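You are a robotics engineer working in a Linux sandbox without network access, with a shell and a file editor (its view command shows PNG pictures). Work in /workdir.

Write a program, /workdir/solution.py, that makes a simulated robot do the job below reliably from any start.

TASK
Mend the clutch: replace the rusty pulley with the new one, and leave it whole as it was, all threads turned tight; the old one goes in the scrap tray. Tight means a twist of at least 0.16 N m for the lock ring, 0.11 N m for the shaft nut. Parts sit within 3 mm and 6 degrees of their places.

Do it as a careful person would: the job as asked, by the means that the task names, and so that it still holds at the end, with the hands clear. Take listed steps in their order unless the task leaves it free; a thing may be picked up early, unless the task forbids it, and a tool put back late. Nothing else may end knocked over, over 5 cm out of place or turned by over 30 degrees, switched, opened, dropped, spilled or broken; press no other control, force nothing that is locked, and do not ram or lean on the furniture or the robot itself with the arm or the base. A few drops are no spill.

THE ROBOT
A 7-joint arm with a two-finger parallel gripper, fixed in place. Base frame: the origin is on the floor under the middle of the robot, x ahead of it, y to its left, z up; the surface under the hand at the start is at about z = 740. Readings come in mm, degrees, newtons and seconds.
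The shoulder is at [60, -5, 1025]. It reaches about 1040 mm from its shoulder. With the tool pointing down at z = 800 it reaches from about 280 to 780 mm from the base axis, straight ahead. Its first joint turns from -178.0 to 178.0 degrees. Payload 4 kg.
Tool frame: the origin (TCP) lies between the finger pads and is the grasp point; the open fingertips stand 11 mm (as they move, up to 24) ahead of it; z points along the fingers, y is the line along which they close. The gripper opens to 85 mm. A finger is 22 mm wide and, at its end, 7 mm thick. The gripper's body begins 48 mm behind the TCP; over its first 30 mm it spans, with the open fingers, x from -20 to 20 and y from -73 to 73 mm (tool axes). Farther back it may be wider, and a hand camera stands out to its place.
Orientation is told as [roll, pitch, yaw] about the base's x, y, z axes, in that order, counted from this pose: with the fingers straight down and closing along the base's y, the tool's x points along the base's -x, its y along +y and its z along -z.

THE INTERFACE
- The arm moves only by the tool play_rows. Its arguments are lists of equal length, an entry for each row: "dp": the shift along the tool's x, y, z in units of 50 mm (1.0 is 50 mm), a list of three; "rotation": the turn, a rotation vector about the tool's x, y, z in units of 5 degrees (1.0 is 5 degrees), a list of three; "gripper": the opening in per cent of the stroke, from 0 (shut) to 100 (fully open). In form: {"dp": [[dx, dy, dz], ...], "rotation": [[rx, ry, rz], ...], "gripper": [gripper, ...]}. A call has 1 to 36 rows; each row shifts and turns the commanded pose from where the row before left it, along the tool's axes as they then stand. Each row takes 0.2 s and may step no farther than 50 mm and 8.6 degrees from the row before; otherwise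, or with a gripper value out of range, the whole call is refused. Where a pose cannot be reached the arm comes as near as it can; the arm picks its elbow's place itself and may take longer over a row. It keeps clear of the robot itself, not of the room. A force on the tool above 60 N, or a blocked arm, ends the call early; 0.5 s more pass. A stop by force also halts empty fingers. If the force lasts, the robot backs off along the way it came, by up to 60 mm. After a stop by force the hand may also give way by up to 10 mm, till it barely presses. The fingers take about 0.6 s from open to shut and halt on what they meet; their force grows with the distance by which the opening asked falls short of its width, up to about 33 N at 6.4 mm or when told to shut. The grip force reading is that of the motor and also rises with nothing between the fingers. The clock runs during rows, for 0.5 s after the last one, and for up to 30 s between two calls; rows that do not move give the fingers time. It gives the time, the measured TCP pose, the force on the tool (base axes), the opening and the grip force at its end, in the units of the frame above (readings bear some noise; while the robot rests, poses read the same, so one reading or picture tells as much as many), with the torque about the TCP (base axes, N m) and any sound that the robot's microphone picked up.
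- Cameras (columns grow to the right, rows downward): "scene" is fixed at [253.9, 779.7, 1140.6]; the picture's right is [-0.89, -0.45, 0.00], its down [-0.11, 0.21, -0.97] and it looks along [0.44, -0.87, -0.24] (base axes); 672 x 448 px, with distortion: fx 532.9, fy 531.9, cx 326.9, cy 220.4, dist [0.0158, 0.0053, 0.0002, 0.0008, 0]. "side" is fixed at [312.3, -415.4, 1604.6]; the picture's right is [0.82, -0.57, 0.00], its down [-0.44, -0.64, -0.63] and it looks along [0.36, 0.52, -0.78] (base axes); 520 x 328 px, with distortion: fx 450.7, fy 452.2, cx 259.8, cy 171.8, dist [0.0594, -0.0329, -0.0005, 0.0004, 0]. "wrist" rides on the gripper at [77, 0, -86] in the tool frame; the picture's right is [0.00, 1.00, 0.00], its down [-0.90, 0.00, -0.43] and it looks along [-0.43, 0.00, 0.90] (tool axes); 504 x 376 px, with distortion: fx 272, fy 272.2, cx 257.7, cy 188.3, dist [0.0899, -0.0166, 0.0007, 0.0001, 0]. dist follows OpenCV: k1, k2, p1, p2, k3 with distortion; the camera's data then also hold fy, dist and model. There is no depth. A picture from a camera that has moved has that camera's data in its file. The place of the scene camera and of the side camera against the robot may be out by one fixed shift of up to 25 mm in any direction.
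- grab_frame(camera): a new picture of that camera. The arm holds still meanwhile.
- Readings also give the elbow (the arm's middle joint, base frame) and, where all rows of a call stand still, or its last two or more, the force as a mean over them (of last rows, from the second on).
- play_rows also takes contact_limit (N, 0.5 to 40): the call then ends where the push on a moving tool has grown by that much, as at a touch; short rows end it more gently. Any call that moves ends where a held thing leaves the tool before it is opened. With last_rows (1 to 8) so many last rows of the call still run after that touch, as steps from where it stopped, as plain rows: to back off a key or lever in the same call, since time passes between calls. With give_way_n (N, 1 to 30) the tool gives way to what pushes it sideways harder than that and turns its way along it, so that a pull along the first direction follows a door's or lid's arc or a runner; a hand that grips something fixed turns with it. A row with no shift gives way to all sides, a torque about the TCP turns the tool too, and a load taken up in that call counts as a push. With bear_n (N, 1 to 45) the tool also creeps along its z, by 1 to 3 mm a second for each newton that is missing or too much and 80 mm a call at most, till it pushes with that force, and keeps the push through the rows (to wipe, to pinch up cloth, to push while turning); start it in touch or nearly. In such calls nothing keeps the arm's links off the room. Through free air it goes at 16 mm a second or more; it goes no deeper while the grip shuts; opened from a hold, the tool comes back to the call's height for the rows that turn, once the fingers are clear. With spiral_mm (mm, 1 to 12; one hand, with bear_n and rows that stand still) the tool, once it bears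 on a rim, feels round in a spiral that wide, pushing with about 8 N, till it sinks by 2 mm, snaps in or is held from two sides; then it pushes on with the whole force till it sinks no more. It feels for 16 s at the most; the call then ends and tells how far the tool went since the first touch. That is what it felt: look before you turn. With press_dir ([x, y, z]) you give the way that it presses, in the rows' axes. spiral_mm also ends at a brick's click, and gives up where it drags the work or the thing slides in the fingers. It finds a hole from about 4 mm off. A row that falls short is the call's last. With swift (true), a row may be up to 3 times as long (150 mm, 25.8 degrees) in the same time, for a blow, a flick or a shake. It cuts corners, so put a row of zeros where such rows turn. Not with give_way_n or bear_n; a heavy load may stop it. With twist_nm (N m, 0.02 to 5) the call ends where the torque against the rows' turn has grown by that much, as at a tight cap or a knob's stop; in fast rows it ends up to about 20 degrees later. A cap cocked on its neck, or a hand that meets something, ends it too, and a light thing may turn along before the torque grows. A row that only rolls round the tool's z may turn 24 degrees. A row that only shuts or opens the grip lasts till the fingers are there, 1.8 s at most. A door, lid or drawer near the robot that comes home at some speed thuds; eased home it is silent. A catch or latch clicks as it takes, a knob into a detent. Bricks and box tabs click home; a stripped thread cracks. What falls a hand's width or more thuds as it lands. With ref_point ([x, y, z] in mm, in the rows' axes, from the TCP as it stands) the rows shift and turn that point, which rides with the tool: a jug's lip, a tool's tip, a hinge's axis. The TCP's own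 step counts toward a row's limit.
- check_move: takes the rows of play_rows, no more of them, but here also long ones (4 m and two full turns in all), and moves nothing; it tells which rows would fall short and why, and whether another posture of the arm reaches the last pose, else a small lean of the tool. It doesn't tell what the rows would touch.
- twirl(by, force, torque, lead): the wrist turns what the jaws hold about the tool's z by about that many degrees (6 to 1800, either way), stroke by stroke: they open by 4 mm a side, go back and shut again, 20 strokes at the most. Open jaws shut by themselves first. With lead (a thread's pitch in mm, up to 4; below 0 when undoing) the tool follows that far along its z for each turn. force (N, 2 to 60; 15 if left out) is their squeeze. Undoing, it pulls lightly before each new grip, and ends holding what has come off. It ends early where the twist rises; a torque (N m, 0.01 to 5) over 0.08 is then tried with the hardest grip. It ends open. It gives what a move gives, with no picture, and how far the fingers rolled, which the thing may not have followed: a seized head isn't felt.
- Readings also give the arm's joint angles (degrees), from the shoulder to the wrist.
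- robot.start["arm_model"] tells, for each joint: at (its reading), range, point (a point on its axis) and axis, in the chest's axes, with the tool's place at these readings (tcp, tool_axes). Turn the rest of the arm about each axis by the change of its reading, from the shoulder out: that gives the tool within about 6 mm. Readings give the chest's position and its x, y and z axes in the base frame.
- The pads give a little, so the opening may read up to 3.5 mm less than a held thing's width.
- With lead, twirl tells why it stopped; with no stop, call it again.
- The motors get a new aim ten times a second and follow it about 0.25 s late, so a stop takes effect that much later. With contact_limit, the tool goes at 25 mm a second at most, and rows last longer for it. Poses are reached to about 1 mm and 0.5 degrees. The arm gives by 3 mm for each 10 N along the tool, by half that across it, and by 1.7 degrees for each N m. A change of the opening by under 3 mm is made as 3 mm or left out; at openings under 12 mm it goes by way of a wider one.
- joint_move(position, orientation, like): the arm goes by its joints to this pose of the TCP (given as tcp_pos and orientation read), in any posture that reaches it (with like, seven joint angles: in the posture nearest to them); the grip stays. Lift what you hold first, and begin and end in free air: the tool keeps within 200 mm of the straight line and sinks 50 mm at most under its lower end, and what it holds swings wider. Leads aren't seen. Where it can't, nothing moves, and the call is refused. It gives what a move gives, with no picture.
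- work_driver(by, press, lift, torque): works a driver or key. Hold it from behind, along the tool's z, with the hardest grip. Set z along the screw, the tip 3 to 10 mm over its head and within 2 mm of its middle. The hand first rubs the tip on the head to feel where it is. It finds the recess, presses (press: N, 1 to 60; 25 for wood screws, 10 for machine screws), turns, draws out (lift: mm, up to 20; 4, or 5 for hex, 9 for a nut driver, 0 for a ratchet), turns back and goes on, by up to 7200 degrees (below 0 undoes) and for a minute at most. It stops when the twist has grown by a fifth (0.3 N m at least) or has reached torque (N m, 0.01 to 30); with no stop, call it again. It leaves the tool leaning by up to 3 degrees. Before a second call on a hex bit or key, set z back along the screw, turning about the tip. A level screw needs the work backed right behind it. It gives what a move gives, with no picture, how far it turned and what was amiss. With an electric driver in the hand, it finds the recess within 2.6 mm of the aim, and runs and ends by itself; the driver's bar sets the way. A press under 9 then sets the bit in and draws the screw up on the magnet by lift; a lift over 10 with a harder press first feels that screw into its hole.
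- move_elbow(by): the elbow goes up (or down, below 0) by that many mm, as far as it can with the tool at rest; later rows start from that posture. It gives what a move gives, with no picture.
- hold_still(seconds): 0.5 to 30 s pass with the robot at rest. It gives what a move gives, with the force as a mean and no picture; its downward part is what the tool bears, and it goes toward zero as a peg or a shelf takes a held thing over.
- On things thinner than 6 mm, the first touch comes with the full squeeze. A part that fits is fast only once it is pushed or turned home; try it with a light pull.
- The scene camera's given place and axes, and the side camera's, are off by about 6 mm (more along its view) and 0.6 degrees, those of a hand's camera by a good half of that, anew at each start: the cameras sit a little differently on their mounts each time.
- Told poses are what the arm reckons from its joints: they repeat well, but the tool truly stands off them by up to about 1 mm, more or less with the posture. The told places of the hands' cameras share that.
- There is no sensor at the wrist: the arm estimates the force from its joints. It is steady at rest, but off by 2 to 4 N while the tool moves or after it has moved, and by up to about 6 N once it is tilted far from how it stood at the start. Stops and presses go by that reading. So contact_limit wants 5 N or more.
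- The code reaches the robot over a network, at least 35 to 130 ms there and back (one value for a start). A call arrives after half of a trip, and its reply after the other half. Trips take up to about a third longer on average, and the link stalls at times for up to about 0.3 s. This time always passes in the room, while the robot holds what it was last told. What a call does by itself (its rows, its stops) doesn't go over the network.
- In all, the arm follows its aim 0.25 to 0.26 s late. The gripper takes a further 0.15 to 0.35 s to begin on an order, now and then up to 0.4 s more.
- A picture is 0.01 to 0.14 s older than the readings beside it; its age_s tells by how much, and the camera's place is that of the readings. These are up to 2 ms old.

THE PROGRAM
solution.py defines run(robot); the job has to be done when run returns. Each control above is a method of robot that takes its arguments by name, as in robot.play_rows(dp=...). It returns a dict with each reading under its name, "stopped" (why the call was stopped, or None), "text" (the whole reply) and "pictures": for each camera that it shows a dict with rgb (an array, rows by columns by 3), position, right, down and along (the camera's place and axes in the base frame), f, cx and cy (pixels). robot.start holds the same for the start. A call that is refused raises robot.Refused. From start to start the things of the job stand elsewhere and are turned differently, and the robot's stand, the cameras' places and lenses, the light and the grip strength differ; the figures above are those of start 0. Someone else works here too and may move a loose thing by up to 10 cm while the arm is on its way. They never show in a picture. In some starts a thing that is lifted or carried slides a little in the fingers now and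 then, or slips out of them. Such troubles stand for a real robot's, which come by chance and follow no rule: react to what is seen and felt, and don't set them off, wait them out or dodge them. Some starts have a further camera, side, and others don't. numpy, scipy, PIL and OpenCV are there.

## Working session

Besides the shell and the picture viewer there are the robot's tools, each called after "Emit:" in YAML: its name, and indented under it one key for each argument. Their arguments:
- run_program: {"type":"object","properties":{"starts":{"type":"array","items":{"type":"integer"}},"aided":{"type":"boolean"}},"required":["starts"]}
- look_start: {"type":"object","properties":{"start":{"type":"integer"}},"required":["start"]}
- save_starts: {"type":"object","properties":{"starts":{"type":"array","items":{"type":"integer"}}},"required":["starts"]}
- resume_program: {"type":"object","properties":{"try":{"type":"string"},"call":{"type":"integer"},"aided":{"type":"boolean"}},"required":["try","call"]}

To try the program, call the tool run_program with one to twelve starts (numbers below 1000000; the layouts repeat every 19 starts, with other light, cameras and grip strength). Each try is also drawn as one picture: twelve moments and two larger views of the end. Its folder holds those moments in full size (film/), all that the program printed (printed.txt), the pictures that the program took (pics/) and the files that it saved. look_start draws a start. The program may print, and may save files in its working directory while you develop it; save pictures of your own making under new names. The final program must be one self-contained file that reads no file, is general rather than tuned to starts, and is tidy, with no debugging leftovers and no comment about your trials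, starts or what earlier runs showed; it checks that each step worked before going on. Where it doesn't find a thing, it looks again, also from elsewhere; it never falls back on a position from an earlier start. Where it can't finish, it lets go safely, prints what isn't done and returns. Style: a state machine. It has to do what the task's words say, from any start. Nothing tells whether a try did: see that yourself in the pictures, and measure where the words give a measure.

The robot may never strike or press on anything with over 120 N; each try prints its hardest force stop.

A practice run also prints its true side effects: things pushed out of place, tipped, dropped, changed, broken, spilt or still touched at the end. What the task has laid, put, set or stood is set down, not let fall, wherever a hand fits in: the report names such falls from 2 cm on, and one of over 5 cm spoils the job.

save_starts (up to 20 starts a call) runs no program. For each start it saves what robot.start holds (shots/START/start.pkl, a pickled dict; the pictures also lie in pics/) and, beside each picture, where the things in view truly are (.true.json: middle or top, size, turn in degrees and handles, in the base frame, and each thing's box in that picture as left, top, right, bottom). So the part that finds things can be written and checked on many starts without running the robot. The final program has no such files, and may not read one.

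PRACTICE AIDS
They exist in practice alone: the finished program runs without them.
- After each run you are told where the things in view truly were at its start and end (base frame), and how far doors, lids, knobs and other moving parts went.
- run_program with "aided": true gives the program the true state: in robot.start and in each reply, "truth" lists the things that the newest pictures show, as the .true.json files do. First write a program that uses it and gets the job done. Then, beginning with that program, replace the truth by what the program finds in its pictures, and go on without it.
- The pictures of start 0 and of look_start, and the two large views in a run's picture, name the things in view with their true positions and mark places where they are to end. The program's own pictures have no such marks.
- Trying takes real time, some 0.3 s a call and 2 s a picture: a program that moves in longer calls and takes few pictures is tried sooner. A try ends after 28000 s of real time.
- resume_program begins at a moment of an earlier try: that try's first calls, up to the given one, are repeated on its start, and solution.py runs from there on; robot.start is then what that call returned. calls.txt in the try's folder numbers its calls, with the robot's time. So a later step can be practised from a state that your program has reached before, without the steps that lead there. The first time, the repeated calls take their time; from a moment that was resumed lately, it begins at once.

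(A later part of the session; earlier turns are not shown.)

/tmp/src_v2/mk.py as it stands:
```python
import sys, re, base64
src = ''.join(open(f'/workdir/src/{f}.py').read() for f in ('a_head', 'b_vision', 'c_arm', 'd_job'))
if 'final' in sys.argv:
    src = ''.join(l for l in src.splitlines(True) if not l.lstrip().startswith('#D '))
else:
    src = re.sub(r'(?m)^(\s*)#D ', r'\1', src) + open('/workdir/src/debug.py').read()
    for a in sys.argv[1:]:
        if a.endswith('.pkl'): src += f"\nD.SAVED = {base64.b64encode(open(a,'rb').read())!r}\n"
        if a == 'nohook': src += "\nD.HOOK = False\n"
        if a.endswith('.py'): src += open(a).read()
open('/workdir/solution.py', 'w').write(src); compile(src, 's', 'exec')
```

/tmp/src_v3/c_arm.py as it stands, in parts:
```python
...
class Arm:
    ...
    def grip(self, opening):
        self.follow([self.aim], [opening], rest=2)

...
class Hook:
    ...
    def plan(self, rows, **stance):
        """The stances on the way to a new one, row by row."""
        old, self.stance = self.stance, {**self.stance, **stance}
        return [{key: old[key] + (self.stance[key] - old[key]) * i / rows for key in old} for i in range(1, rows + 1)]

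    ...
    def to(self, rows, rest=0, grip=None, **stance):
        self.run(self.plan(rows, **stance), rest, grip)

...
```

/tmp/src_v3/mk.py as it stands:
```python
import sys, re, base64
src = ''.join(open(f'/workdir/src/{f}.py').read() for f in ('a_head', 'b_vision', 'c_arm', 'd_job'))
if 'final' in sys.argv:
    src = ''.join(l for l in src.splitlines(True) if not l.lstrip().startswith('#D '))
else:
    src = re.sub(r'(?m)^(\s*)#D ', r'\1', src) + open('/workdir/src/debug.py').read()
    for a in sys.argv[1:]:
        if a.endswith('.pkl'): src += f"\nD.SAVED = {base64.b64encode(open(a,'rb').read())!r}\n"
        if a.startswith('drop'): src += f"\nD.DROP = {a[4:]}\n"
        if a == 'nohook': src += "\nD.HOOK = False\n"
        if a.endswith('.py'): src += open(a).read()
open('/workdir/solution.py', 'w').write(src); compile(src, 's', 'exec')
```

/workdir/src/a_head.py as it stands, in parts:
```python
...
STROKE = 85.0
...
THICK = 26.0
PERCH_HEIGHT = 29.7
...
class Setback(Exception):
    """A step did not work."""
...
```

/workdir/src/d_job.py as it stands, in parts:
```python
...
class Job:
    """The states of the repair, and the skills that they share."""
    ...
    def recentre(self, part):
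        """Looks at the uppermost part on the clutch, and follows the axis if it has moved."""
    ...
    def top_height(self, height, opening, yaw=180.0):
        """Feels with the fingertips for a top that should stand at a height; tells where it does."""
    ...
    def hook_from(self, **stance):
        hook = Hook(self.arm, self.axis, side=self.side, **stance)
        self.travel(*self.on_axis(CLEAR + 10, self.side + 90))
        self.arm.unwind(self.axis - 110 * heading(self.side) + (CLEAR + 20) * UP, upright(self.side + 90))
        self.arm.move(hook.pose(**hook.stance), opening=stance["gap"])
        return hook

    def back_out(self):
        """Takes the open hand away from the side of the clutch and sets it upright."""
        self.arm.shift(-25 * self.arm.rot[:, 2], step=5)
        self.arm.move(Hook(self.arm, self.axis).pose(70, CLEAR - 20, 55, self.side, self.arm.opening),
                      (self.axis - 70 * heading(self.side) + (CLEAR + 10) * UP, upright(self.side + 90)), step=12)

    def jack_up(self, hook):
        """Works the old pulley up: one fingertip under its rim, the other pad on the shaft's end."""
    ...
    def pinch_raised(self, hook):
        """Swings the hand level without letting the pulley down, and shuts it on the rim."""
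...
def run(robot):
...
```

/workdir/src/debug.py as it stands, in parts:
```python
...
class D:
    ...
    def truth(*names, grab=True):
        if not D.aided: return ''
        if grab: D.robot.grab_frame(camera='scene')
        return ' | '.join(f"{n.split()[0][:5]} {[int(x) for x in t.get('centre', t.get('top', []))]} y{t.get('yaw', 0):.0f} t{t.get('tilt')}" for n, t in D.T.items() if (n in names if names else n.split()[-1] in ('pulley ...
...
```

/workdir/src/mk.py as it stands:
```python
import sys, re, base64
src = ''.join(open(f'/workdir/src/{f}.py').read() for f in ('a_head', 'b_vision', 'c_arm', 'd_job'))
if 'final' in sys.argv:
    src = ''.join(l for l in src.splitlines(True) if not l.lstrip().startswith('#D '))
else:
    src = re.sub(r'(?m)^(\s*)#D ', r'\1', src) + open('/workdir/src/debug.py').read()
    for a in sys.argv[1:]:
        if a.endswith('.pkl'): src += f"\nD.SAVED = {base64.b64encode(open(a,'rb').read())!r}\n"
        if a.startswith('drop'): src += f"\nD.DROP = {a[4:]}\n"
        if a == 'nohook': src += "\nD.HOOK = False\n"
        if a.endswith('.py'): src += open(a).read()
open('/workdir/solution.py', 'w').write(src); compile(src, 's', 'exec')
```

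```bash
cd /workdir; cat > /tmp/tl.sh <<'EOF'
#!/bin/bash
# tl.sh run start [n-th INJECT from end] [lines]
f=/workdir/runs/$1_start$2/log.txt
n=$(grep -n "INJECT \[" $f | tail -${3:-1} | head -1 | cut -d: -f1)
sed -n "${n},\$p" $f | grep -v "^      h" | sed -E 's/^(== [a-z_]+ call [0-9]+).*/\1/' | cut -c1-${5:-150} | head -${4:-16}
EOF
chmod +x /tmp/tl.sh; for s in 3 9 4 2; do echo "## $s"; /tmp/tl.sh 049 $s 1 20; done
```

```text
## 3
   INJECT [481.7, 80.6, 916.2] shaft [491, 117, 744] y-7 t0
   stop: the held thing left the tool (INJECTED) [481.7  80.6 916.2]
Setback: the hand was stopped on its way.
== recover call 58
   sighting shaft nut [490.9 115.1 749.2] 0.87
   pose shaft nut [491. 116. 742.] 7 2 0.72 shaft [491, 117, 744] y-7 t0
== remove_nut call 71
   see shaft nut [491.3 116.3 740.2] 0.74
   landing error 9.1
   see shaft nut [495.7 116.3 749.3] 0.67
   see shaft nut [496.  116.  749.3] 0.7
   landing error 0.0
   take shaft nut [496.2 116.5 775.3] 0.0 35.4
Setback: the shaft nut is not gripped.
== recover call 87
   sighting shaft nut [491.1 116.7 749.2] 0.86
   pose shaft nut [491.  116.2 742.1] -9 1 0.73 shaft [491, 117, 744] y-7 t0
== remove_nut call 100
   see shaft nut [491.3 116.5 740.2] 0.73
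   landing error 8.9
## 9
   INJECT [594.6, 63.4, 956.4] lock [518, 43, 753] y57 t180
   stop: the held thing left the tool (INJECTED) [594.6  63.4 956.4]
Setback: the hand was stopped on its way.
== recover call 100
   pose lock ring [659.9  29.4 878.1] 56 12 0.29 lock [518, 43, 753] y57 t180
   take lock ring [664.5  33.8 905.9] 28.9 32.9
Setback: the lock ring is not gripped.
== recover call 115
   pose lock ring [660.5  29.  878.4] 63 13 0.29 lock [518, 43, 753] y57 t180
   take lock ring [663.5  34.4 905.3] 28.9 32.9
Setback: the lock ring is not gripped.
== recover call 131
   pose lock ring [660.9  29.  877.7] 58 12 0.29 lock [518, 43, 753] y57 t180
   take lock ring [663.1  33.7 905.2] 29.2 33.0
Setback: the lock ring is not gripped.
== recover call 146
   pose lock ring [660.1  29.7 878.2] 50 11 0.3 lock [518, 43, 753] y57 t180
   take lock ring [664.8  33.6 906.4] 29.2 32.7
Setback: the lock ring is not gripped.
== recover call 161
## 4
   INJECT [516.3, -70.3, 954.2] lock [529, -79, 758] y-111 t14
   stop: the held thing left the tool (INJECTED) [516.3 -70.3 954.2]
Setback: the hand was stopped on its way.
== recover call 120
   sighting lock ring [527.7 -78.9 749.4] 0.62
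   pose lock ring [532.1 -78.9 754.3] 179 20 0.58 lock [529, -79, 758] y-111 t14
== remove_ring call 133
   see lock ring [529.2 -81.5 749.4] 0.48
   see lock ring [529.5 -81.5 749.4] 0.46
   landing error 8.8
   see lock ring [527.5 -76.6 758.1] 0.45
   see lock ring [527.2 -76.3 758.1] 0.41
   landing error 0.1
   take lock ring [525.8 -74.2 783.7] 0.0 23.6
Setback: the lock ring is not gripped.
== recover call 151
   sighting lock ring [520.  -86.2 749.4] 0.75
   pose lock ring [520.5 -85.7 753.7] -177 2 0.55 lock [520, -86, 753] y-111 t0
== remove_ring call 164
   see lock ring [520.8 -86.4 749.4] 0.57
## 2
   INJECT [709.6, -19.8, 957.1] shaft [633, 4, 753] y81 t180
   stop: the held thing left the tool (INJECTED) [709.6 -19.8 957.1]
Setback: the hand was stopped on its way.
== recover call 411
   pose shaft nut [704.6 -69.5 937.1] 142 27 0.24 shaft [633, 4, 753] y81 t180
   sighting shaft nut [648.1  13.4 749.6] 0.41
   pose shaft nut [633.1   1.6 745.5] 146 16 0.55 shaft [633, 4, 753] y81 t180
== fit_nut call 431
   recentre drive plate [710.3 -19.5 880.3] 0.62
   see shaft nut [629.6   4.7 749.6] 0.34
   see shaft nut [631.3   4.4 749.6] 0.4
   landing error 7.0
   take shaft nut [629.1   6.8 783.2] 0.0 25.4
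Setback: the shaft nut is not gripped.
== recover call 443
   pose shaft nut [709.9 -20.3 893.5] 116 12 0.27 shaft [633, 4, 753] y81 t180
   sighting shaft nut [632.7   4.4 749.6] 0.81
   pose shaft nut [631.3   2.5 750.5] 103 9 0.65 shaft [633, 4, 753] y81 t180
== fit_nut call 463
   recentre drive plate [710.7 -19.9 880.3] 0.63
```

```bash
cd /workdir; for s in 10 17 5; do echo "## $s"; /tmp/tl.sh 049 $s 1 22 170; done; echo "## 4"; /tmp/tl.sh 049 4 1 60 | tail -40 | grep -E "landing|take|pose" | head -14
```

```text
## 10
   INJECT [661.2, 206.0, 968.0] new [702, 295, 762] y131 t180
   stop: the held thing left the tool (INJECTED) [661.2 206.  968. ]
Setback: the hand was stopped on its way.
== recover call 203
   pose new pulley [667.5 119.5 861.8] 121 27 0.25 new [702, 295, 762] y131 t180
   sighting new pulley [701.8 293.5 749.5] 0.89
   pose new pulley [702.  294.  750.7] -45 0 0.82 new [702, 295, 762] y131 t180
== fetch_pulley call 221
   recentre bare nose [660.8 129.1 853.5] 0.58
   see new pulley [702.7 293.  749.5] 0.69
   landing error -0.3
   take new pulley [675.9 281.  785. ] 36.4 34.8
   in hand new pulley [0.5 0.2 0. ] 0.47
   perch lag [0.  1.5 3.8] [-0.6, -0.6, 3.8]
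== seat_pulley call 238
   perched new pulley [ 0.7 -0.4  0. ] 0.67 0.33
Setback: the hand does not get to its goal.
== recover call 256
   pose new pulley [661.5 129.1 871.6] -71 0 0.75 new [661, 130, 883] y37 t180
   top 44.113826225399976 42.1
== fetch_pulley call 273
== seat_pulley call 274
## 17
   INJECT [418.4, 185.2, 896.0] shaft [409, 304, 748] y-66 t98
   stop: the held thing left the tool (INJECTED) [418.4 185.2 896. ]
Setback: the hand was stopped on its way.
== recover call 56
   sighting shaft nut [408.  304.4 749.1] 0.48
   pose shaft nut [409.5 304.4 746.8] -156 10 0.24 shaft [409, 304, 748] y-66 t98
   sighting shaft nut [408.3 304.4 749.1] 0.48
   pose shaft nut [408.8 305.4 744.5] 159 12 0.25 shaft [409, 304, 748] y-66 t98
   sighting shaft nut [408.7 306.2 749.1] 0.35
   pose shaft nut [408.6 305.7 744.9] 147 10 0.25 shaft [409, 304, 748] y-66 t98
   sighting shaft nut [269.8 -99.6 749.1] 0.24
   pose shaft nut [ 268.2 -105.2  773.7] 46 32 0.01 shaft [409, 304, 748] y-66 t98
   sighting shaft nut [598.6 249.1 749.1] 0.3
   pose shaft nut [613.6 234.1 774.1] 12 12 0.24 shaft [409, 304, 748] y-66 t98
   sighting shaft nut [407.6 308.9 749.1] 0.29
   pose shaft nut [408.4 305.2 745.1] 145 11 0.24 shaft [409, 304, 748] y-66 t98
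   sighting shaft nut [249.7 141.7 749.1] 0.25
   pose shaft nut [251.2 145.7 753.8] -122 9 0.01 shaft [409, 304, 748] y-66 t98
   pose shaft nut [610.  180.8 895.9] 45 8 0.25 shaft [409, 304, 748] y-66 t98
Setback: the shaft nut is nowhere to be seen.
== recover call 132
   sighting shaft nut [408.  304.2 749.1] 0.48
## 5
   INJECT [648.9, 119.5, 929.0] rusty [662, 84, 894] y-107 t16
   stop: the held thing left the tool (INJECTED) [648.9 119.5 929. ]
Setback: the rusty pulley does not come off the shaft.
== recover call 190
   pose rusty pulley [660.4  81.4 880.1] 78 15 0.81 rusty [662, 84, 894] y-107 t16
   bore [ 0.  -2.1 -6.2] [-2.4, 0.8, -0.5]
Setback: the finger does not get into the bore.
== recover call 204
   pose rusty pulley [660.1  81.6 880.1] 76 15 0.82 rusty [662, 84, 894] y-107 t16
   bore [-0.2 -1.8 -6.1] [-1.2, 1.2, 0.4]
Setback: the finger does not get into the bore.
== recover call 218
   pose rusty pulley [660.1  81.4 880.2] 76 15 0.81 rusty [662, 84, 894] y-107 t16
   bore [ 0.2 -2.1 -6.3] [-2.3, 0.4, -0.9]
Setback: the finger does not get into the bore.
== recover call 232
   pose rusty pulley [660.1  81.2 880.4] 75 15 0.83 rusty [662, 84, 894] y-107 t16
   bore [-0.5 -2.  -6. ] [-0.1, 0.6, -0.3]
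Setback: the finger does not get into the bore.
== recover call 246
   pose rusty pulley [660.   81.5 880.3] 77 15 0.82 rusty [662, 84, 894] y-108 t16
   bore [-0.4 -1.9 -5.8] [-1.1, 1.8, -0.8]
## 4
   landing error 8.6
   landing error 0.3
   take lock ring [516.3 -82.4 781.8] 0.0 23.0
   pose lock ring [520.  -86.2 753.3] 55 2 0.54 lock [520, -86, 753] y-111 t0
   landing error 8.5
   landing error 0.1
   take lock ring [516.8 -82.7 781.7] 0.0 26.1
   pose lock ring [522.  -84.8 753.3] 105 2 0.55 lock [521, -85, 753] y-112 t0
   landing error 8.4
   landing error 18.4
   landing error 18.2
   landing error 17.4
   landing error 17.1
   pose lock ring [521.9 -85.3 752.9] 85 6 0.54 lock [521, -85, 753] y-112 t0
```

```bash
cd /workdir; echo "## 14"; grep -v "^      h" runs/049_start14/log.txt | awk '/^== loosen_pulley/{f=1} f' | sed -E 's/^(== [a-z_]+ call [0-9]+).*(rusty [^|]*).*(small.*)/\1 \2 \3/' | cut -c1-140 | head -44;  grep "^      h" runs/049_start14/log.txt | sed -n 1,32p | cut -c7-120
```

```text
## 14
== loosen_pulley call 124 rusty [661, 180, 866] y-90 t0  small [661, 180, 833] y-90 t0 | lock [412, 309, 744] y151 t0
   recentre rusty pulley [660.6 179.6 853.2] 0.71
   rise 0.0 3.1
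   rise 3.1 3.1
   rise 7.0 3.1
   rise 8.0 3.1
   rise 8.0 3.1
   rise 8.1 3.1
   rise 8.9 3.1
   stop: stopped in row 9: the held thing left the tool; the commande [652.  112.  884.1]
Setback: the rusty pulley is not held by its rim.
== recover call 159 rusty [661, 180, 866] y-87 t0  small [661, 180, 833] y-90 t0 | lock [412, 309, 744] y151 t0
   pose rusty pulley [661.8 180.3 855. ] 162 0 0.69 rusty [661, 180, 866] y-87 t0
   top 27.771841853349315 25.7
== loosen_pulley call 175 rusty [661, 180, 866] y-87 t0  small [661, 180, 833] y-90 t0 | lock [412, 309, 744] y151 t0
   recentre rusty pulley [660.9 179.9 853.2] 0.7
   rise 0.0 4.2
   rise 2.9 4.2
   rise 5.3 4.2
   rise 6.7 4.2
   rise 7.0 4.2
   rise 7.8 4.2
   rise 7.7 4.2
   rise 7.8 4.2
   rise 7.8 4.2
Setback: the rusty pulley is not held by its rim.
== recover call 212 rusty [661, 180, 880] y-87 t2  small [661, 180, 833] y-90 t0 | lock [412, 309, 744] y151 t0
   pose rusty pulley [661.9 180.4 855.1] 160 1 0.67 rusty [661, 180, 866] y-88 t0
   top 27.893819549955992 25.6
== loosen_pulley call 228 rusty [661, 180, 866] y-88 t0  small [661, 180, 833] y-90 t0 | lock [412, 309, 744] y151 t0
   recentre rusty pulley [660.6 179.6 853.2] 0.69
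   rise 0.0 4.2
   rise 2.6 4.2
   rise 5.0 4.2
   rise 6.6 4.2
   rise 6.8 4.2
   rise 6.9 4.2
   rise 6.8 4.2
   rise 7.6 4.2
   rise 6.8 4.2
   rise 7.0 4.2
Setback: the rusty pulley is not caught by its rim.
== recover call 263 rusty [661, 180, 866] y-87 t0  small [661, 180, 833] y-90 t0 | lock [412, 309, 744] y151 t0
   pose rusty pulley [661.9 180.5 854.8] -146 1 0.67 rusty [661, 180, 866] y-87 t0
h130 cmd 52.0 12.0 sl 58.0 sd 82 g 85 | 52.7 12.0 sl 58.1 P 1.7 T -0.6 Fz 3.0 M -0.10 w 85.1 gf 0.1 el 1316 | 
h131 cmd 50.0 -4.5 sl 58.0 sd 82 g 85 | 50.4 -4.3 sl 58.1 P 0.8 T 0.1 Fz 3.9 M 0.10 w 84.7 gf 0.1 el 1309 | 
h132 cmd 44.5 -4.5 sl 58.0 sd 82 g 85 | 46.1 -4.5 sl 58.2 P 3.5 T -0.1 Fz 2.7 M 0.05 w 85.1 gf 0.2 el 1309 | 
h133 cmd 43.0 0.5 sl 58.0 sd 82 g 85 | 45.6 -1.9 sl 58.2 P 5.3 T 0.0 Fz -1.1 M -0.01 w 85.1 gf 1.3 el 1310 | 
h134 cmd 43.0 0.5 sl 58.0 sd 82 g 78 | 45.6 -1.7 sl 58.0 P 4.5 T -0.1 Fz -0.7 M -0.00 w 79.2 gf 1.9 el 1310 | 
h135 cmd 43.0 0.5 sl 58.0 sd 82 g 62 | 45.6 -1.1 sl 58.9 P 4.7 T -1.2 Fz -2.2 M 0.52 w 75.2 gf 25.2 el 1311 | 
h136 cmd 44.3 -0.8 sl 59.0 sd 67 g 62 | 45.2 1.3 sl 59.9 P -0.0 T -4.9 Fz 4.7 M 0.99 w 73.2 gf 24.9 el 1340 | 
h137 cmd 43.5 1.0 sl 59.0 sd 97 g 60 | 44.5 3.8 sl 60.1 P 2.2 T -4.4 Fz 6.3 M 0.78 w 71.2 gf 22.1 el 1279 | 
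h138 cmd 42.5 3.2 sl 59.0 sd 67 g 58 | 44.5 4.3 sl 59.4 P -0.2 T -1.0 Fz 6.5 M 0.66 w 70.9 gf 21.4 el 1341 | 
h139 cmd 42.3 3.8 sl 59.0 sd 97 g 58 | 44.3 4.8 sl 59.5 P 1.5 T 0.3 Fz 5.5 M 0.16 w 70.9 gf 20.7 el 1280 | 
h140 cmd 42.3 3.8 sl 59.0 sd 67 g 58 | 44.2 4.0 sl 59.2 P -1.1 T -1.9 Fz 3.9 M -0.19 w 70.9 gf 20.1 el 1340 | 
h141 cmd 42.2 3.9 sl 59.0 sd 97 g 58 | 43.8 4.5 sl 59.2 P -2.3 T 0.3 Fz 6.0 M 0.53 w 70.5 gf 20.1 el 1279 | 
h142 cmd 39.0 3.4 sl 59.0 sd 82 g 58 | 43.7 4.0 sl 59.7 P 3.1 T -0.8 Fz 6.1 M 0.28 w 70.5 gf 24.5 el 1314 | 
h143 cmd 38.0 6.1 sl 52.0 sd 82 g 68 | 42.9 2.9 sl 52.5 P 3.8 T -0.7 Fz -4.8 M 0.17 w 73.2 gf 13.0 el 1307 | 
h144 cmd 38.0 7.5 sl 46.0 sd 82 g 69 | 42.1 3.7 sl 46.1 P 2.6 T 1.0 Fz -7.3 M 0.42 w 73.9 gf 9.6 el 1296 | 
h145 cmd 38.0 8.6 sl 40.0 sd 82 g 69 | 41.3 4.1 sl 40.1 P 4.0 T 2.3 Fz -9.5 M 0.03 w 73.9 gf 10.2 el 1284 | 
h146 cmd 38.0 9.6 sl 34.0 sd 82 g 68 | 41.8 5.1 sl 33.6 P 4.0 T 1.2 Fz -11.0 M 0.12 w 69.9 gf 5.3 el 1265 | 
h147 cmd 38.0 10.4 sl 28.0 sd 82 g 66 | 41.7 6.0 sl 27.8 P 3.0 T 1.1 Fz -12.5 M -0.12 w 68.8 gf 4.7 el 1245 | 
h148 cmd 36.7 11.1 sl 18.0 sd 82 g 66 | 41.8 7.1 sl 17.9 P 3.8 T 2.4 Fz -10.7 M 0.36 w 69.2 gf 5.9 el 1205 | 
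h149 cmd 36.8 12.0 sl 9.0 sd 82 g 66 | 41.6 7.8 sl 9.3 P 1.8 T 3.8 Fz -13.1 M 0.33 w 69.5 gf 6.9 el 1163 | 
h150 cmd 36.6 12.9 sl 0.0 sd 82 g 66 | 41.7 8.4 sl 0.2 P 1.7 T -0.0 Fz -9.3 M 0.50 w 69.2 gf 5.2 el 1116 | 
h151 cmd 34.7 12.9 sl 0.0 sd 82 g 66 | 41.7 8.4 sl 0.4 P 5.4 T 0.8 Fz -8.0 M 0.64 w 69.5 gf 5.7 el 1117 | 
h152 cmd 37.7 12.9 sl 0.0 sd 82 g 55 | 41.4 8.5 sl 0.4 P 2.7 T 0.3 Fz -10.1 M 0.41 w 57.2 gf 6.3 el 1112 | 
h153 cmd 37.4 12.9 sl 0.0 sd 82 g 42 | 41.5 8.6 sl 0.4 P 3.1 T 0.2 Fz -8.8 M 0.69 w 44.8 gf 6.0 el 1107 | 
h154 cmd 37.5 12.9 sl 0.0 sd 82 g 31 | 41.6 8.3 sl 0.2 P 3.1 T -1.3 Fz -9.5 M 0.65 w 34.0 gf 6.5 el 1102 | 
h155 cmd 37.5 12.9 sl 0.0 sd 82 g 0 | 41.5 11.3 sl 0.6 P 4.7 T -1.1 Fz -2.4 M 0.93 w 26.0 gf 25.2 el 1103 | 
h156 cmd 40.7 11.3 sl 0.0 sd 82 g 0 | 41.6 10.1 sl 0.4 P 1.5 T -3.1 Fz -3.4 M 0.71 w 26.0 gf 24.5 el 1101 | 
h157 cmd 40.7 16.1 sl -5.5 sd 82 g 0 | 43.1 14.2 sl -5.4 P 0.2 T -1.0 Fz -5.5 M 0.39 w 25.3 gf 24.8 el 1072 | 
h158 cmd 40.7 20.9 sl -5.5 sd 82 g 0 | 44.7 32.0 sl -2.5 P 3.2 T -1.3 Fz 2.5 M -0.02 w 0.0 gf 20.4 el 1093 | 
h181 cmd 52.0 12.0 sl 58.0 sd 82 g 85 | 52.2 11.8 sl 58.2 P 0.3 T -0.8 Fz 1.9 M 0.02 w 85.1 gf 0.0 el 1316 | 
h182 cmd 50.0 -4.5 sl 58.0 sd 82 g 85 | 49.6 -5.0 sl 58.2 P 1.7 T 0.6 Fz 3.1 M -0.06 w 85.1 gf 0.0 el 1309 | 
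h183 cmd 44.5 -4.5 sl 58.0 sd 82 g 85 | 46.1 -4.8 sl 58.4 P 4.7 T -0.7 Fz 3.2 M 0.01 w 85.1 gf 0.1 el 1309 | 
```

```bash
cd /workdir; awk '/^== loosen_pulley/{n++} n>=2' runs/049_start14/log.txt | grep -E "^      h|^Setback|rise" | awk '/rise/{printf "%s ", $2; next} /Setback/{print; next} $7<=0.1 && $11<=0 {print}' | cut -c1-150 | sed 's/      h/ h/' | head -60; for d in runs/04[469]*; do echo $d $(grep -m1 "take lock" $d/log.txt | awk '{print $NF}') $(awk '/^== loosen_pulley/{n++} n==1 && /rise/{printf "%s ", $2}' $d/log.txt) "|" $(awk '/^== loosen_pulley/{n++} n==1 && /^      h/ && $7==-5.5 {printf "%s/%s ", $13, $14}' $d/log.txt); done | cut -c6-170
```

```text
0.0 2.9 5.3 6.7 7.0 7.8 7.7 7.8 7.8 Setback: the rusty pulley is not held by its rim.
0.0 2.6 5.0 6.6 6.8 6.9 6.8 7.6 6.8 7.0 Setback: the rusty pulley is not caught by its rim.
0.0 3.2 6.4 7.1 7.3 8.1 8.1 7.5 7.3 7.4 Setback: the rusty pulley is not held by its rim.
0.0 3.1 6.4 7.1 8.0 8.1 8.0 8.1 8.0 Setback: the rusty pulley is not held by its rim.
0.0 3.5 6.5 7.4 8.4 8.4 8.4 8.4 Setback: the rusty pulley is not held by its rim.
0.0 2.6 5.7 7.3 8.2 8.4 8.3 8.4 Setback: the hand was stopped on its way.
044_start0 32.9 0.0 2.4 7.2 10.1 10.7 |
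044_start10 35.2 0.0 3.4 7.4 10.8 10.5 |
044_start14 25.1 0.0 3.5 6.7 7.6 8.6 10.4 |
044_start17 41.8 0.0 4.1 8.9 11.7 |
044_start2 35.5 0.0 3.5 7.9 11.9 |
044_start3 43.8 0.0 3.6 9.3 11.9 |
044_start4 31.9 0.0 4.5 7.7 10.0 10.1 10.0 |
044_start5 32.5 |
044_start6 39.0 0.0 3.3 7.4 11.2 |
044_start7 37.5 0.0 3.3 9.2 11.6 |
044_start8 37.1 0.0 4.5 9.5 10.5 11.3 |
044_start9 32.8 0.0 3.3 7.6 10.0 10.6 |
046_start0 |
046_start1 24.9 0.0 3.3 7.2 8.9 9.2 10.7 |
046_start11 34.5 0.0 3.7 7.0 9.1 12.6 |
046_start12 41.4 0.0 3.3 8.4 11.1 |
046_start13 26.4 0.0 3.8 8.0 10.8 10.9 |
046_start16 |
046_start18 |
046_start2 |
046_start3 |
046_start6 38.4 0.0 3.0 7.9 10.7 13.1 |
046_start8 36.8 0.0 3.6 8.4 9.1 9.9 9.8 |
046_start9 |
049_start0 |
049_start10 34.6 0.0 3.4 7.5 10.7 11.1 |
049_start12 41.7 0.0 3.7 8.6 10.0 10.0 10.1 |
049_start14 24.8 0.0 3.1 7.0 8.0 8.0 8.1 8.9 |
049_start15 38.1 0.0 3.9 9.9 13.0 |
049_start17 |
049_start2 35.9 0.0 3.6 7.4 12.3 |
049_start3 |
049_start4 31.4 |
049_start5 32.1 0.0 3.9 8.0 10.5 10.8 |
049_start7 37.3 0.0 3.2 9.3 12.1 |
049_start9 32.5 |
```

```bash
cd /workdir; f(){ awk '/^== loosen_pulley/{n++; printf "\n"} /^== scrap_pulley/{exit} n>=1 && /^      h/ && $10=="0" {printf "[%s %s|%s %s P%s Fz%s M%s w%s] ", $3,$4,$12,$13,$17,$21,$23,$25}' $1; }; for r in 049_start14 044_start14 046_start1 046_start13 049_start2 049_start9; do echo -n "## $r"; f runs/$r/log.txt; echo; done
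```

```text
## 049_start14
[37.5 12.9|41.5 11.3 P4.7 Fz-2.4 M0.93 w26.0] [40.7 11.3|41.6 10.1 P1.5 Fz-3.4 M0.71 w26.0] [40.7 16.1|43.1 14.2 P0.2 Fz-5.5 M0.39 w25.3] [40.7 20.9|44.7 32.0 P3.2 Fz2.5 M-0.02 w0.0] 
[37.2 13.0|41.3 8.8 P5.0 Fz-6.3 M0.73 w26.0] [40.5 8.8|41.3 8.8 P-0.7 Fz-0.4 M0.84 w26.0] [40.5 13.6|42.9 11.4 P-0.9 Fz-4.5 M0.69 w26.0] [40.5 18.4|45.5 16.5 P11.1 Fz-20.0 M-0.12 w9.7] 
[42.9 12.0|46.6 24.6 P2.4 Fz2.4 M0.43 w0.0] 
[39.4 11.4|43.6 6.5 P0.8 Fz-6.2 M0.56 w26.0] [42.8 6.5|43.6 6.4 P-2.8 Fz0.6 M0.70 w26.0] [42.8 11.3|47.1 20.7 P3.4 Fz2.2 M0.54 w0.0] 
[38.1 12.8|42.1 9.2 P0.2 Fz-2.4 M0.94 w26.0] [41.3 9.2|42.1 9.2 P-3.5 Fz2.8 M0.93 w26.0] [41.3 14.0|46.0 33.3 P2.4 Fz2.1 M0.20 w0.0] 
[37.4 12.7|41.3 9.1 P2.5 Fz-3.5 M0.65 w26.0] [40.5 9.1|41.3 9.1 P-2.0 Fz1.3 M0.75 w26.0] [40.5 13.9|47.5 32.3 P1.5 Fz1.8 M0.45 w0.0] 
[36.4 12.7|40.3 10.6 P3.0 Fz-1.4 M0.79 w26.0] [39.5 10.6|40.3 10.6 P-0.8 Fz1.9 M0.84 w26.0] [39.5 15.4|41.5 13.1 P-0.0 Fz-5.0 M0.82 w26.0] [39.5 20.2|41.4 18.7 P1.3 Fz-2.9 M0.91 w26.0] [39.5 25.0|41.2 23.0 P0.9 Fz-3.3 M0.98 w26.0] [39.5 29.7|41.3 27.4 P2.3 Fz-4.0 M0.98 w26.0] 
## 044_start14
[36.5 13.9|40.6 10.0 P3.6 Fz-3.7 M1.09 w26.0] [39.8 10.0|40.6 10.0 P-0.2 Fz3.0 M0.93 w26.0] [39.8 14.8|41.6 12.8 P1.9 Fz-4.8 M0.85 w26.0] [39.8 19.6|41.3 17.2 P1.4 Fz-3.2 M0.80 w26.0] [39.8 24.4|41.4 22.0 P2.2 Fz-5.0 M0.61 w26.0] [39.8 29.2|40.7 27.2 P2.0 Fz-3.2 M0.77 w26.0] [39.8 29.2|41.1 27.0 P2.1 Fz-4.5 M0.65 w26.0] [39.8 29.2|41.6 32.9 P1.3 Fz-5.5 M0.43 w26.0] [39.8 29.2|40.2 38.1 P0.1 Fz-2.7 M0.43 w26.0] [39.8 29.2|39.9 40.4 P1.0 Fz-2.9 M-0.11 w26.0] [39.8 29.2|40.0 40.4 P2.1 Fz1.5 M-0.12 w26.0] 
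## 046_start1
[37.8 13.5|41.5 12.1 P6.1 Fz-2.1 M0.32 w25.8] [40.7 12.1|41.9 11.0 P1.2 Fz0.6 M0.28 w25.8] [40.7 16.9|42.9 14.8 P0.7 Fz-5.3 M0.47 w25.8] [40.7 21.7|42.8 20.5 P3.4 Fz-5.6 M0.34 w25.8] [40.7 26.5|42.5 24.9 P3.4 Fz-4.0 M0.68 w25.8] [40.7 29.7|42.4 29.4 P3.5 Fz-5.8 M0.31 w25.8] 
## 046_start13
[37.0 13.5|41.0 10.7 P6.1 Fz-2.5 M0.69 w26.0] [40.2 10.7|41.0 10.7 P2.0 Fz2.2 M0.79 w26.0] [40.2 15.5|41.5 14.3 P4.6 Fz-5.6 M0.44 w26.0] [40.2 20.3|41.6 19.6 P3.7 Fz-6.3 M0.39 w26.0] [40.2 25.1|39.9 23.7 P1.6 Fz-5.9 M0.36 w26.0] [40.2 29.7|39.9 28.4 P1.5 Fz-6.1 M0.31 w26.0] 
## 049_start2
[36.5 16.2|40.5 12.3 P6.5 Fz2.9 M0.69 w25.9] [39.7 12.3|40.8 10.7 P2.0 Fz3.2 M0.69 w25.9] [39.7 17.1|41.3 13.4 P1.9 Fz-6.1 M0.88 w25.9] [39.7 21.9|41.0 18.2 P3.2 Fz-4.0 M1.14 w25.9] [39.7 26.7|40.4 23.7 P0.7 Fz-3.4 M0.82 w25.9] [39.7 29.7|40.3 27.5 P0.7 Fz-3.6 M0.91 w25.9] 
## 049_start9
```

```bash
cd /workdir; cat > /tmp/ex2.py <<'EOF'

D.hook = staticmethod(lambda h: None)
_print = print
def print(*a):
    if not str(a[0]).startswith(('   rise', '   top', '   recentre', '   stop')): _print(*a)
def lift(self, hook, push=0.8, down=4, up=-5.5, lead=1.2, lag=4):
    out, goal = hook.tip
    tr = [f'{out:.1f}/{goal:.1f}']
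    hook.to(3, 1, out=out - push, up=goal)
    try:
        for _ in range(12):
            o, u = hook.tip
            tr.append(f'{o:.1f}/{u:.1f}')
            if abs(self.arm.width - THICK) > 2.5:
                raise Setback("lost")
            if u > PERCH_HEIGHT - 3:
                return
            if goal > u + lag:
                goal = u - 1
            steps = []
            for _ in range(4):
                goal = min(goal + lead, PERCH_HEIGHT)
                steps += hook.plan(3, slope=down, up=goal) + hook.plan(4, slope=up)
            hook.run(steps)
        raise Setback("binds")
    finally:
        print('    ', ' '.join(tr))
def loosen_pulley(self):
    for kw in VARIANTS:
        print(kw)
        self.recentre(self.rusty)
        hook = self.hook_from(out=52, up=67, slope=58, gap=STROKE)
        try:
            self.jack_up(hook)
            self.pinch_raised(hook)
            lift(self, hook, **kw)
            print('     OK', D.truth('rusty pulley', 'small compressor'))
            hook.to(6, 1, up=20, slope=0)
            hook.to(3, 2, grip="gap", gap=34, slope=0)
            hook.to(6, 1, out=44)
            hook.to(16, 1, up=4.7)
        except Setback as s:
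            print('     FAIL', s, D.truth('rusty pulley', 'small compressor'))
            self.arm.grip(min(self.arm.width + 10, 85))
        self.back_out()
        self.top_height(THICK + 5, 70, self.side + 90)
Job.loosen_pulley = loosen_pulley
EOF
cat > /tmp/ex2v.py <<'EOF'
VARIANTS = [dict(push=2.8), dict(push=4.0), dict(push=2.8, down=1), dict(push=2.8, lead=0.7, lag=3)] * 3
EOF
ls runs/049_start14/s*loosen* | head -1; python3 src/mk.py nohook runs/049_start14/s124_loosen_pulley.pkl /tmp/ex2.py /tmp/ex2v.py
```

```text
runs/049_start14/s124_loosen_pulley.pkl
```

Emit:
resume_program:
  try: "049_start14"
  call: 124
  aided: true

```text
start 14: the program ran to its end; ended at 1760 s after 575 calls; force stops 0; side effects: none; picture: runs/050_start14/film.png
truly, at the start (base frame, mm): new pulley middle [739.0, 347.0, 762.0], turned -19.0 degrees; drive plate middle [661.0, 180.0, 893.0], turned -90.0 degrees; shaft nut middle [661.0, 180.0, 911.0], turned -90.0 degrees; rusty pulley middle [661.0, 180.0, 866.0], turned -90.0 degrees; scrap tray top [681.0, -35.0, 753.0], turned -90.0 degrees
truly, at the end (base frame, mm): new pulley middle [739.0, 348.0, 762.0], turned -19.0 degrees; drive plate middle [412.0, 58.0, 753.0], turned -92.0 degrees; lock ring middle [412.0, 309.0, 744.0], turned 151.0 degrees; shaft nut middle [411.0, 184.0, 744.0], turned 150.0 degrees; rusty pulley middle [661.0, 180.0, 866.0], turned -88.0 degrees; scrap tray top [681.0, -34.0, 753.0], turned -90.0 degrees; small compressor middle [661.0, 180.0, 833.0], turned -90.0 degrees; clutch repair board middle [646.0, 181.0, 744.0], turned -90.0 degrees; clutch leaflet middle [911.0, 180.0, 873.0], turned -90.0 degrees; scrap tray middle [681.0, -34.0, 763.0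], turned -90.0 degrees
```

```bash
cd /workdir; grep -v "^==" runs/050_start14/log.txt | cut -c1-160
```

```text
{'push': 2.8}
     40.5/11.5 40.4/10.3 41.0/14.0 40.9/18.6 39.8/23.6 39.8/27.1
     OK rusty [661, 180, 895] y-87 t4 | small [661, 180, 833] y-90 t0
{'push': 4.0}
     FAIL the rusty pulley is not caught by its rim rusty [661, 180, 873] y-87 t1 | small [661, 180, 833] y-90 t0
{'push': 2.8, 'down': 1}
     43.3/8.0 43.3/7.9 44.9/34.2
     FAIL lost rusty [661, 180, 866] y-88 t0 | small [661, 180, 833] y-90 t0
{'push': 2.8, 'lead': 0.7, 'lag': 3}
     40.6/10.1 40.5/8.2 41.2/10.4 40.8/12.9 40.8/15.1 40.8/12.2 40.7/9.3 42.0/6.3 41.9/3.8 41.7/3.3 41.6/3.6 41.4/3.2 41.1/3.3
     FAIL binds rusty [661, 181, 869] y-85 t0 | small [661, 181, 833] y-90 t0
{'push': 2.8}
     FAIL the rusty pulley is not caught by its rim rusty [661, 180, 872] y-87 t1 | small [661, 180, 833] y-90 t0
{'push': 4.0}
     43.2/8.1 43.2/7.7 42.5/10.0 42.6/15.3 45.6/35.8
     FAIL lost rusty [661, 180, 866] y-87 t0 | small [661, 180, 833] y-90 t0
{'push': 2.8, 'down': 1}
     43.6/8.2 43.6/7.0 46.7/25.4
     FAIL lost rusty [661, 181, 866] y-87 t0 | small [661, 180, 833] y-90 t0
{'push': 2.8, 'lead': 0.7, 'lag': 3}
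     43.6/8.3 43.3/7.6 46.5/26.4
     FAIL lost rusty [661, 181, 866] y-87 t0 | small [661, 180, 833] y-90 t0
{'push': 2.8}
     43.4/7.9 43.4/6.3 46.8/25.8
     FAIL lost rusty [661, 180, 866] y-87 t0 | small [661, 180, 833] y-90 t0
{'push': 4.0}
     41.6/8.7 41.9/7.0 41.5/12.3 41.4/15.8 41.1/20.4 41.1/26.0 40.6/27.1
     OK rusty [660, 180, 896] y-87 t3 | small [661, 180, 833] y-90 t0
{'push': 2.8, 'down': 1}
     41.0/8.6 41.1/7.5 41.9/10.0 42.7/14.4 43.8/34.6
     FAIL lost rusty [661, 180, 866] y-87 t0 | small [661, 180, 833] y-90 t0
{'push': 2.8, 'lead': 0.7, 'lag': 3}
     42.4/8.1 42.5/6.4 42.4/8.8 42.3/11.6 41.8/13.6 41.0/15.9 41.1/14.2 40.8/11.4 40.9/8.4 42.1/5.4 42.1/3.2 42.0/3.1 41.9/3.3
     FAIL binds rusty [661, 181, 869] y-87 t0 | small [661, 181, 833] y-90 t0
```

```bash
cd /workdir; for k in 3 4; do echo "# attempt $k"; awk -v k=$k '/^== loosen_pulley/{n++} n==k' runs/049_start14/log.txt | grep -E "^      h" | tail -19 | head -17 | cut -c7-112; done; echo "# 049_2 (strong)"; grep -E "^      h" runs/049_start2/log.txt | sed -n 8,24p | cut -c7-112
```

```text
# attempt 3
h244 cmd 42.6 3.1 sl 59.0 sd 67 g 58 | 44.1 3.9 sl 59.4 P -1.5 T -0.8 Fz 5.2 M -0.00 w 70.9 gf 20.1 el 134
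h245 cmd 42.5 3.2 sl 59.0 sd 97 g 58 | 44.4 4.6 sl 59.5 P -1.2 T 0.4 Fz 6.4 M 0.22 w 70.9 gf 20.2 el 1279 
h246 cmd 42.6 3.1 sl 59.0 sd 67 g 58 | 43.9 4.0 sl 59.5 P -2.9 T 2.0 Fz 5.5 M 0.15 w 70.5 gf 20.4 el 1341 
h247 cmd 42.4 3.6 sl 59.0 sd 97 g 58 | 44.3 4.4 sl 59.5 P -2.1 T -1.0 Fz 5.0 M 0.26 w 70.9 gf 20.5 el 1279
h248 cmd 42.6 3.1 sl 59.0 sd 67 g 58 | 44.0 3.9 sl 59.3 P -5.6 T 1.7 Fz 5.6 M 0.41 w 70.9 gf 20.3 el 1341 
h249 cmd 39.0 2.5 sl 59.0 sd 82 g 58 | 44.1 4.0 sl 59.8 P -1.8 T 1.0 Fz 7.8 M 0.63 w 70.5 gf 19.2 el 1314 
h250 cmd 38.0 5.2 sl 52.0 sd 82 g 68 | 43.3 2.0 sl 53.0 P 0.1 T 0.6 Fz -6.1 M 0.11 w 73.9 gf 14.2 el 1306 
h251 cmd 38.0 6.6 sl 46.0 sd 82 g 70 | 42.5 2.2 sl 46.2 P 0.8 T 2.5 Fz -6.9 M 0.46 w 75.2 gf 10.3 el 1296 
h252 cmd 38.0 7.7 sl 40.0 sd 82 g 70 | 42.2 3.0 sl 40.2 P 0.9 T 1.4 Fz -12.5 M -0.05 w 75.2 gf 11.2 el 128
h253 cmd 38.0 8.7 sl 34.0 sd 82 g 69 | 45.1 5.5 sl 34.2 P 1.6 T 1.1 Fz -8.8 M 0.41 w 70.9 gf 3.9 el 1267 |
h254 cmd 38.0 9.5 sl 28.0 sd 82 g 67 | 45.0 6.0 sl 28.2 P 2.1 T -0.4 Fz -9.2 M 0.36 w 69.5 gf 5.3 el 1246 
h255 cmd 40.0 10.2 sl 18.0 sd 82 g 67 | 45.3 6.5 sl 18.2 P 1.2 T -2.3 Fz -9.7 M 0.35 w 69.5 gf 4.4 el 1205
h256 cmd 40.3 11.1 sl 9.0 sd 82 g 67 | 45.3 7.0 sl 9.6 P 1.2 T -3.2 Fz -10.1 M 0.37 w 69.9 gf 5.9 el 1165 
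h257 cmd 40.3 12.0 sl 0.0 sd 82 g 67 | 46.1 7.4 sl 0.4 P 1.2 T -4.2 Fz -9.6 M 0.40 w 69.9 gf 5.7 el 1117 |
h258 cmd 39.1 12.0 sl 0.0 sd 82 g 67 | 46.4 7.6 sl 0.6 P 4.7 T -3.2 Fz -7.9 M 0.55 w 69.9 gf 5.8 el 1118 |
h259 cmd 42.4 12.0 sl 0.0 sd 82 g 55 | 46.7 8.0 sl 0.5 P -0.4 T -2.6 Fz -9.7 M 0.69 w 57.2 gf 6.1 el 1113 
h260 cmd 42.7 12.0 sl 0.0 sd 82 g 42 | 46.9 12.2 sl 0.1 P 2.4 T -0.3 Fz 3.2 M 0.49 w 41.6 gf 0.0 el 1108 |
# attempt 4
h298 cmd 42.2 3.8 sl 59.0 sd 67 g 58 | 43.9 3.8 sl 59.1 P -4.2 T -0.9 Fz 4.7 M 0.59 w 70.9 gf 20.0 el 1341
h299 cmd 42.4 3.5 sl 59.0 sd 97 g 58 | 44.0 4.1 sl 59.3 P -3.9 T 0.4 Fz 6.9 M 0.60 w 70.9 gf 20.1 el 1280 
h300 cmd 42.4 3.4 sl 59.0 sd 67 g 58 | 44.1 3.4 sl 59.2 P -4.7 T 1.0 Fz 5.2 M 0.64 w 70.9 gf 20.4 el 1341 
h301 cmd 39.0 1.9 sl 59.0 sd 82 g 58 | 43.6 3.8 sl 59.5 P -0.6 T 2.7 Fz 9.5 M 0.80 w 70.5 gf 20.6 el 1314 
h302 cmd 38.0 4.6 sl 52.0 sd 82 g 68 | 42.5 1.3 sl 52.4 P 0.6 T 0.3 Fz -3.9 M 0.32 w 73.9 gf 14.2 el 1306 
h303 cmd 38.0 6.0 sl 46.0 sd 82 g 70 | 42.1 1.7 sl 46.2 P 2.8 T 2.5 Fz -7.7 M -0.09 w 75.2 gf 10.5 el 1296
h304 cmd 38.0 7.1 sl 40.0 sd 82 g 70 | 41.8 2.4 sl 40.0 P -0.7 T 1.6 Fz -10.0 M 0.19 w 75.6 gf 10.8 el 128
h305 cmd 38.0 8.1 sl 34.0 sd 82 g 69 | 43.9 4.3 sl 33.7 P 3.3 T -0.6 Fz -9.0 M -0.00 w 72.4 gf 3.6 el 1264
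h306 cmd 38.0 8.9 sl 28.0 sd 82 g 68 | 43.7 4.6 sl 27.9 P 3.3 T -1.2 Fz -9.4 M 0.13 w 69.2 gf 4.7 el 1245 
h307 cmd 38.7 9.6 sl 18.0 sd 82 g 68 | 43.8 5.4 sl 18.0 P 1.8 T -1.6 Fz -8.4 M 0.58 w 69.5 gf 4.0 el 1204 
h308 cmd 38.8 10.5 sl 9.0 sd 82 g 68 | 43.4 6.0 sl 9.0 P 1.1 T -1.1 Fz -6.8 M 0.53 w 69.5 gf 4.6 el 1161 |
h309 cmd 38.4 11.4 sl 0.0 sd 82 g 68 | 43.4 6.6 sl 0.2 P 2.2 T -2.8 Fz -8.0 M 0.55 w 69.5 gf 4.8 el 1114 |
h310 cmd 36.4 11.4 sl 0.0 sd 82 g 68 | 43.4 6.5 sl 0.4 P 4.8 T -2.5 Fz -7.4 M 0.63 w 69.9 gf 5.6 el 1116 |
h311 cmd 39.4 11.4 sl 0.0 sd 82 g 55 | 43.5 6.6 sl 0.0 P 1.8 T -3.2 Fz -7.8 M 0.65 w 57.2 gf 5.2 el 1108 |
h312 cmd 39.5 11.4 sl 0.0 sd 82 g 42 | 43.4 6.6 sl 0.2 P 1.4 T -2.9 Fz -8.3 M 0.63 w 44.5 gf 4.8 el 1104 |
h313 cmd 39.4 11.4 sl 0.0 sd 82 g 31 | 43.4 6.5 sl 0.6 P 2.7 T -0.5 Fz -8.0 M 0.54 w 33.6 gf 4.9 el 1102 |
h314 cmd 39.4 11.4 sl 0.0 sd 82 g 0 | 43.6 6.5 sl 0.4 P 0.8 T -2.9 Fz -6.2 M 0.56 w 26.0 gf 25.0 el 1098 |
# 049_2 (strong)
h161 cmd 43.4 1.3 sl 59.0 sd 78 g 59 | 44.0 3.9 sl 60.3 P -0.4 T -3.0 Fz 4.7 M 1.08 w 70.5 gf 35.7 el 1262
h162 cmd 42.4 3.5 sl 59.0 sd 48 g 58 | 42.0 4.6 sl 59.5 P -3.6 T -4.5 Fz 5.5 M 0.54 w 68.3 gf 29.6 el 1330
h163 cmd 39.0 6.7 sl 59.0 sd 63 g 58 | 42.3 5.1 sl 59.9 P 0.2 T 3.5 Fz -0.6 M 0.81 w 68.3 gf 28.8 el 1301 
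h164 cmd 38.0 9.4 sl 52.0 sd 63 g 65 | 40.5 5.2 sl 52.6 P 2.4 T 3.2 Fz -7.8 M 0.50 w 69.9 gf 14.5 el 1295 
h165 cmd 38.0 10.8 sl 46.0 sd 63 g 67 | 39.9 6.3 sl 46.1 P 2.1 T 1.2 Fz -9.3 M 0.59 w 70.5 gf 16.0 el 1287
h166 cmd 38.0 11.9 sl 40.0 sd 63 g 67 | 39.7 7.6 sl 40.6 P 1.3 T 1.3 Fz -4.1 M 0.65 w 70.5 gf 20.4 el 1276
h167 cmd 38.0 12.8 sl 34.0 sd 63 g 65 | 40.7 9.6 sl 33.8 P 1.1 T 0.8 Fz -1.8 M 0.20 w 65.6 gf 1.7 el 1260 
h168 cmd 38.0 13.6 sl 28.0 sd 63 g 63 | 40.4 10.2 sl 28.3 P 1.6 T -2.2 Fz -4.2 M 0.27 w 63.2 gf 3.0 el 124
h169 cmd 35.4 14.3 sl 18.0 sd 63 g 63 | 40.2 11.0 sl 18.5 P 4.0 T -0.5 Fz -5.5 M 0.27 w 63.7 gf 3.8 el 120
h170 cmd 35.2 15.3 sl 9.0 sd 63 g 63 | 40.3 11.8 sl 9.8 P 3.5 T 0.1 Fz -4.6 M 0.39 w 63.7 gf 4.5 el 1166 |
h171 cmd 35.3 16.2 sl 0.0 sd 63 g 63 | 40.6 12.2 sl 1.0 P 4.2 T -1.1 Fz -4.4 M 0.43 w 63.7 gf 4.6 el 1122 
h172 cmd 33.6 16.2 sl 0.0 sd 63 g 63 | 40.5 12.2 sl 1.1 P 6.4 T -0.6 Fz -3.8 M 0.48 w 63.7 gf 4.9 el 1122 
h173 cmd 36.5 16.2 sl 0.0 sd 63 g 55 | 40.3 12.3 sl 0.8 P 3.6 T -2.7 Fz -4.8 M 0.44 w 55.9 gf 3.6 el 1117 
h174 cmd 36.3 16.2 sl 0.0 sd 63 g 42 | 40.5 12.3 sl 0.9 P 4.4 T -1.7 Fz -4.1 M 0.44 w 43.2 gf 2.9 el 1112 
h175 cmd 36.5 16.2 sl 0.0 sd 63 g 31 | 40.7 12.1 sl 0.8 P 5.6 T -0.5 Fz -3.5 M 0.46 w 32.1 gf 2.8 el 1107 
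h176 cmd 36.5 16.2 sl 0.0 sd 63 g 0 | 40.5 12.3 sl 0.8 P 6.5 T -0.6 Fz 2.9 M 0.69 w 25.9 gf 35.5 el 1105 |
h177 cmd 39.7 12.3 sl 0.0 sd 63 g 0 | 40.8 10.7 sl 0.6 P 2.0 T -3.2 Fz 3.2 M 0.69 w 25.9 gf 35.6 el 1103 |
```

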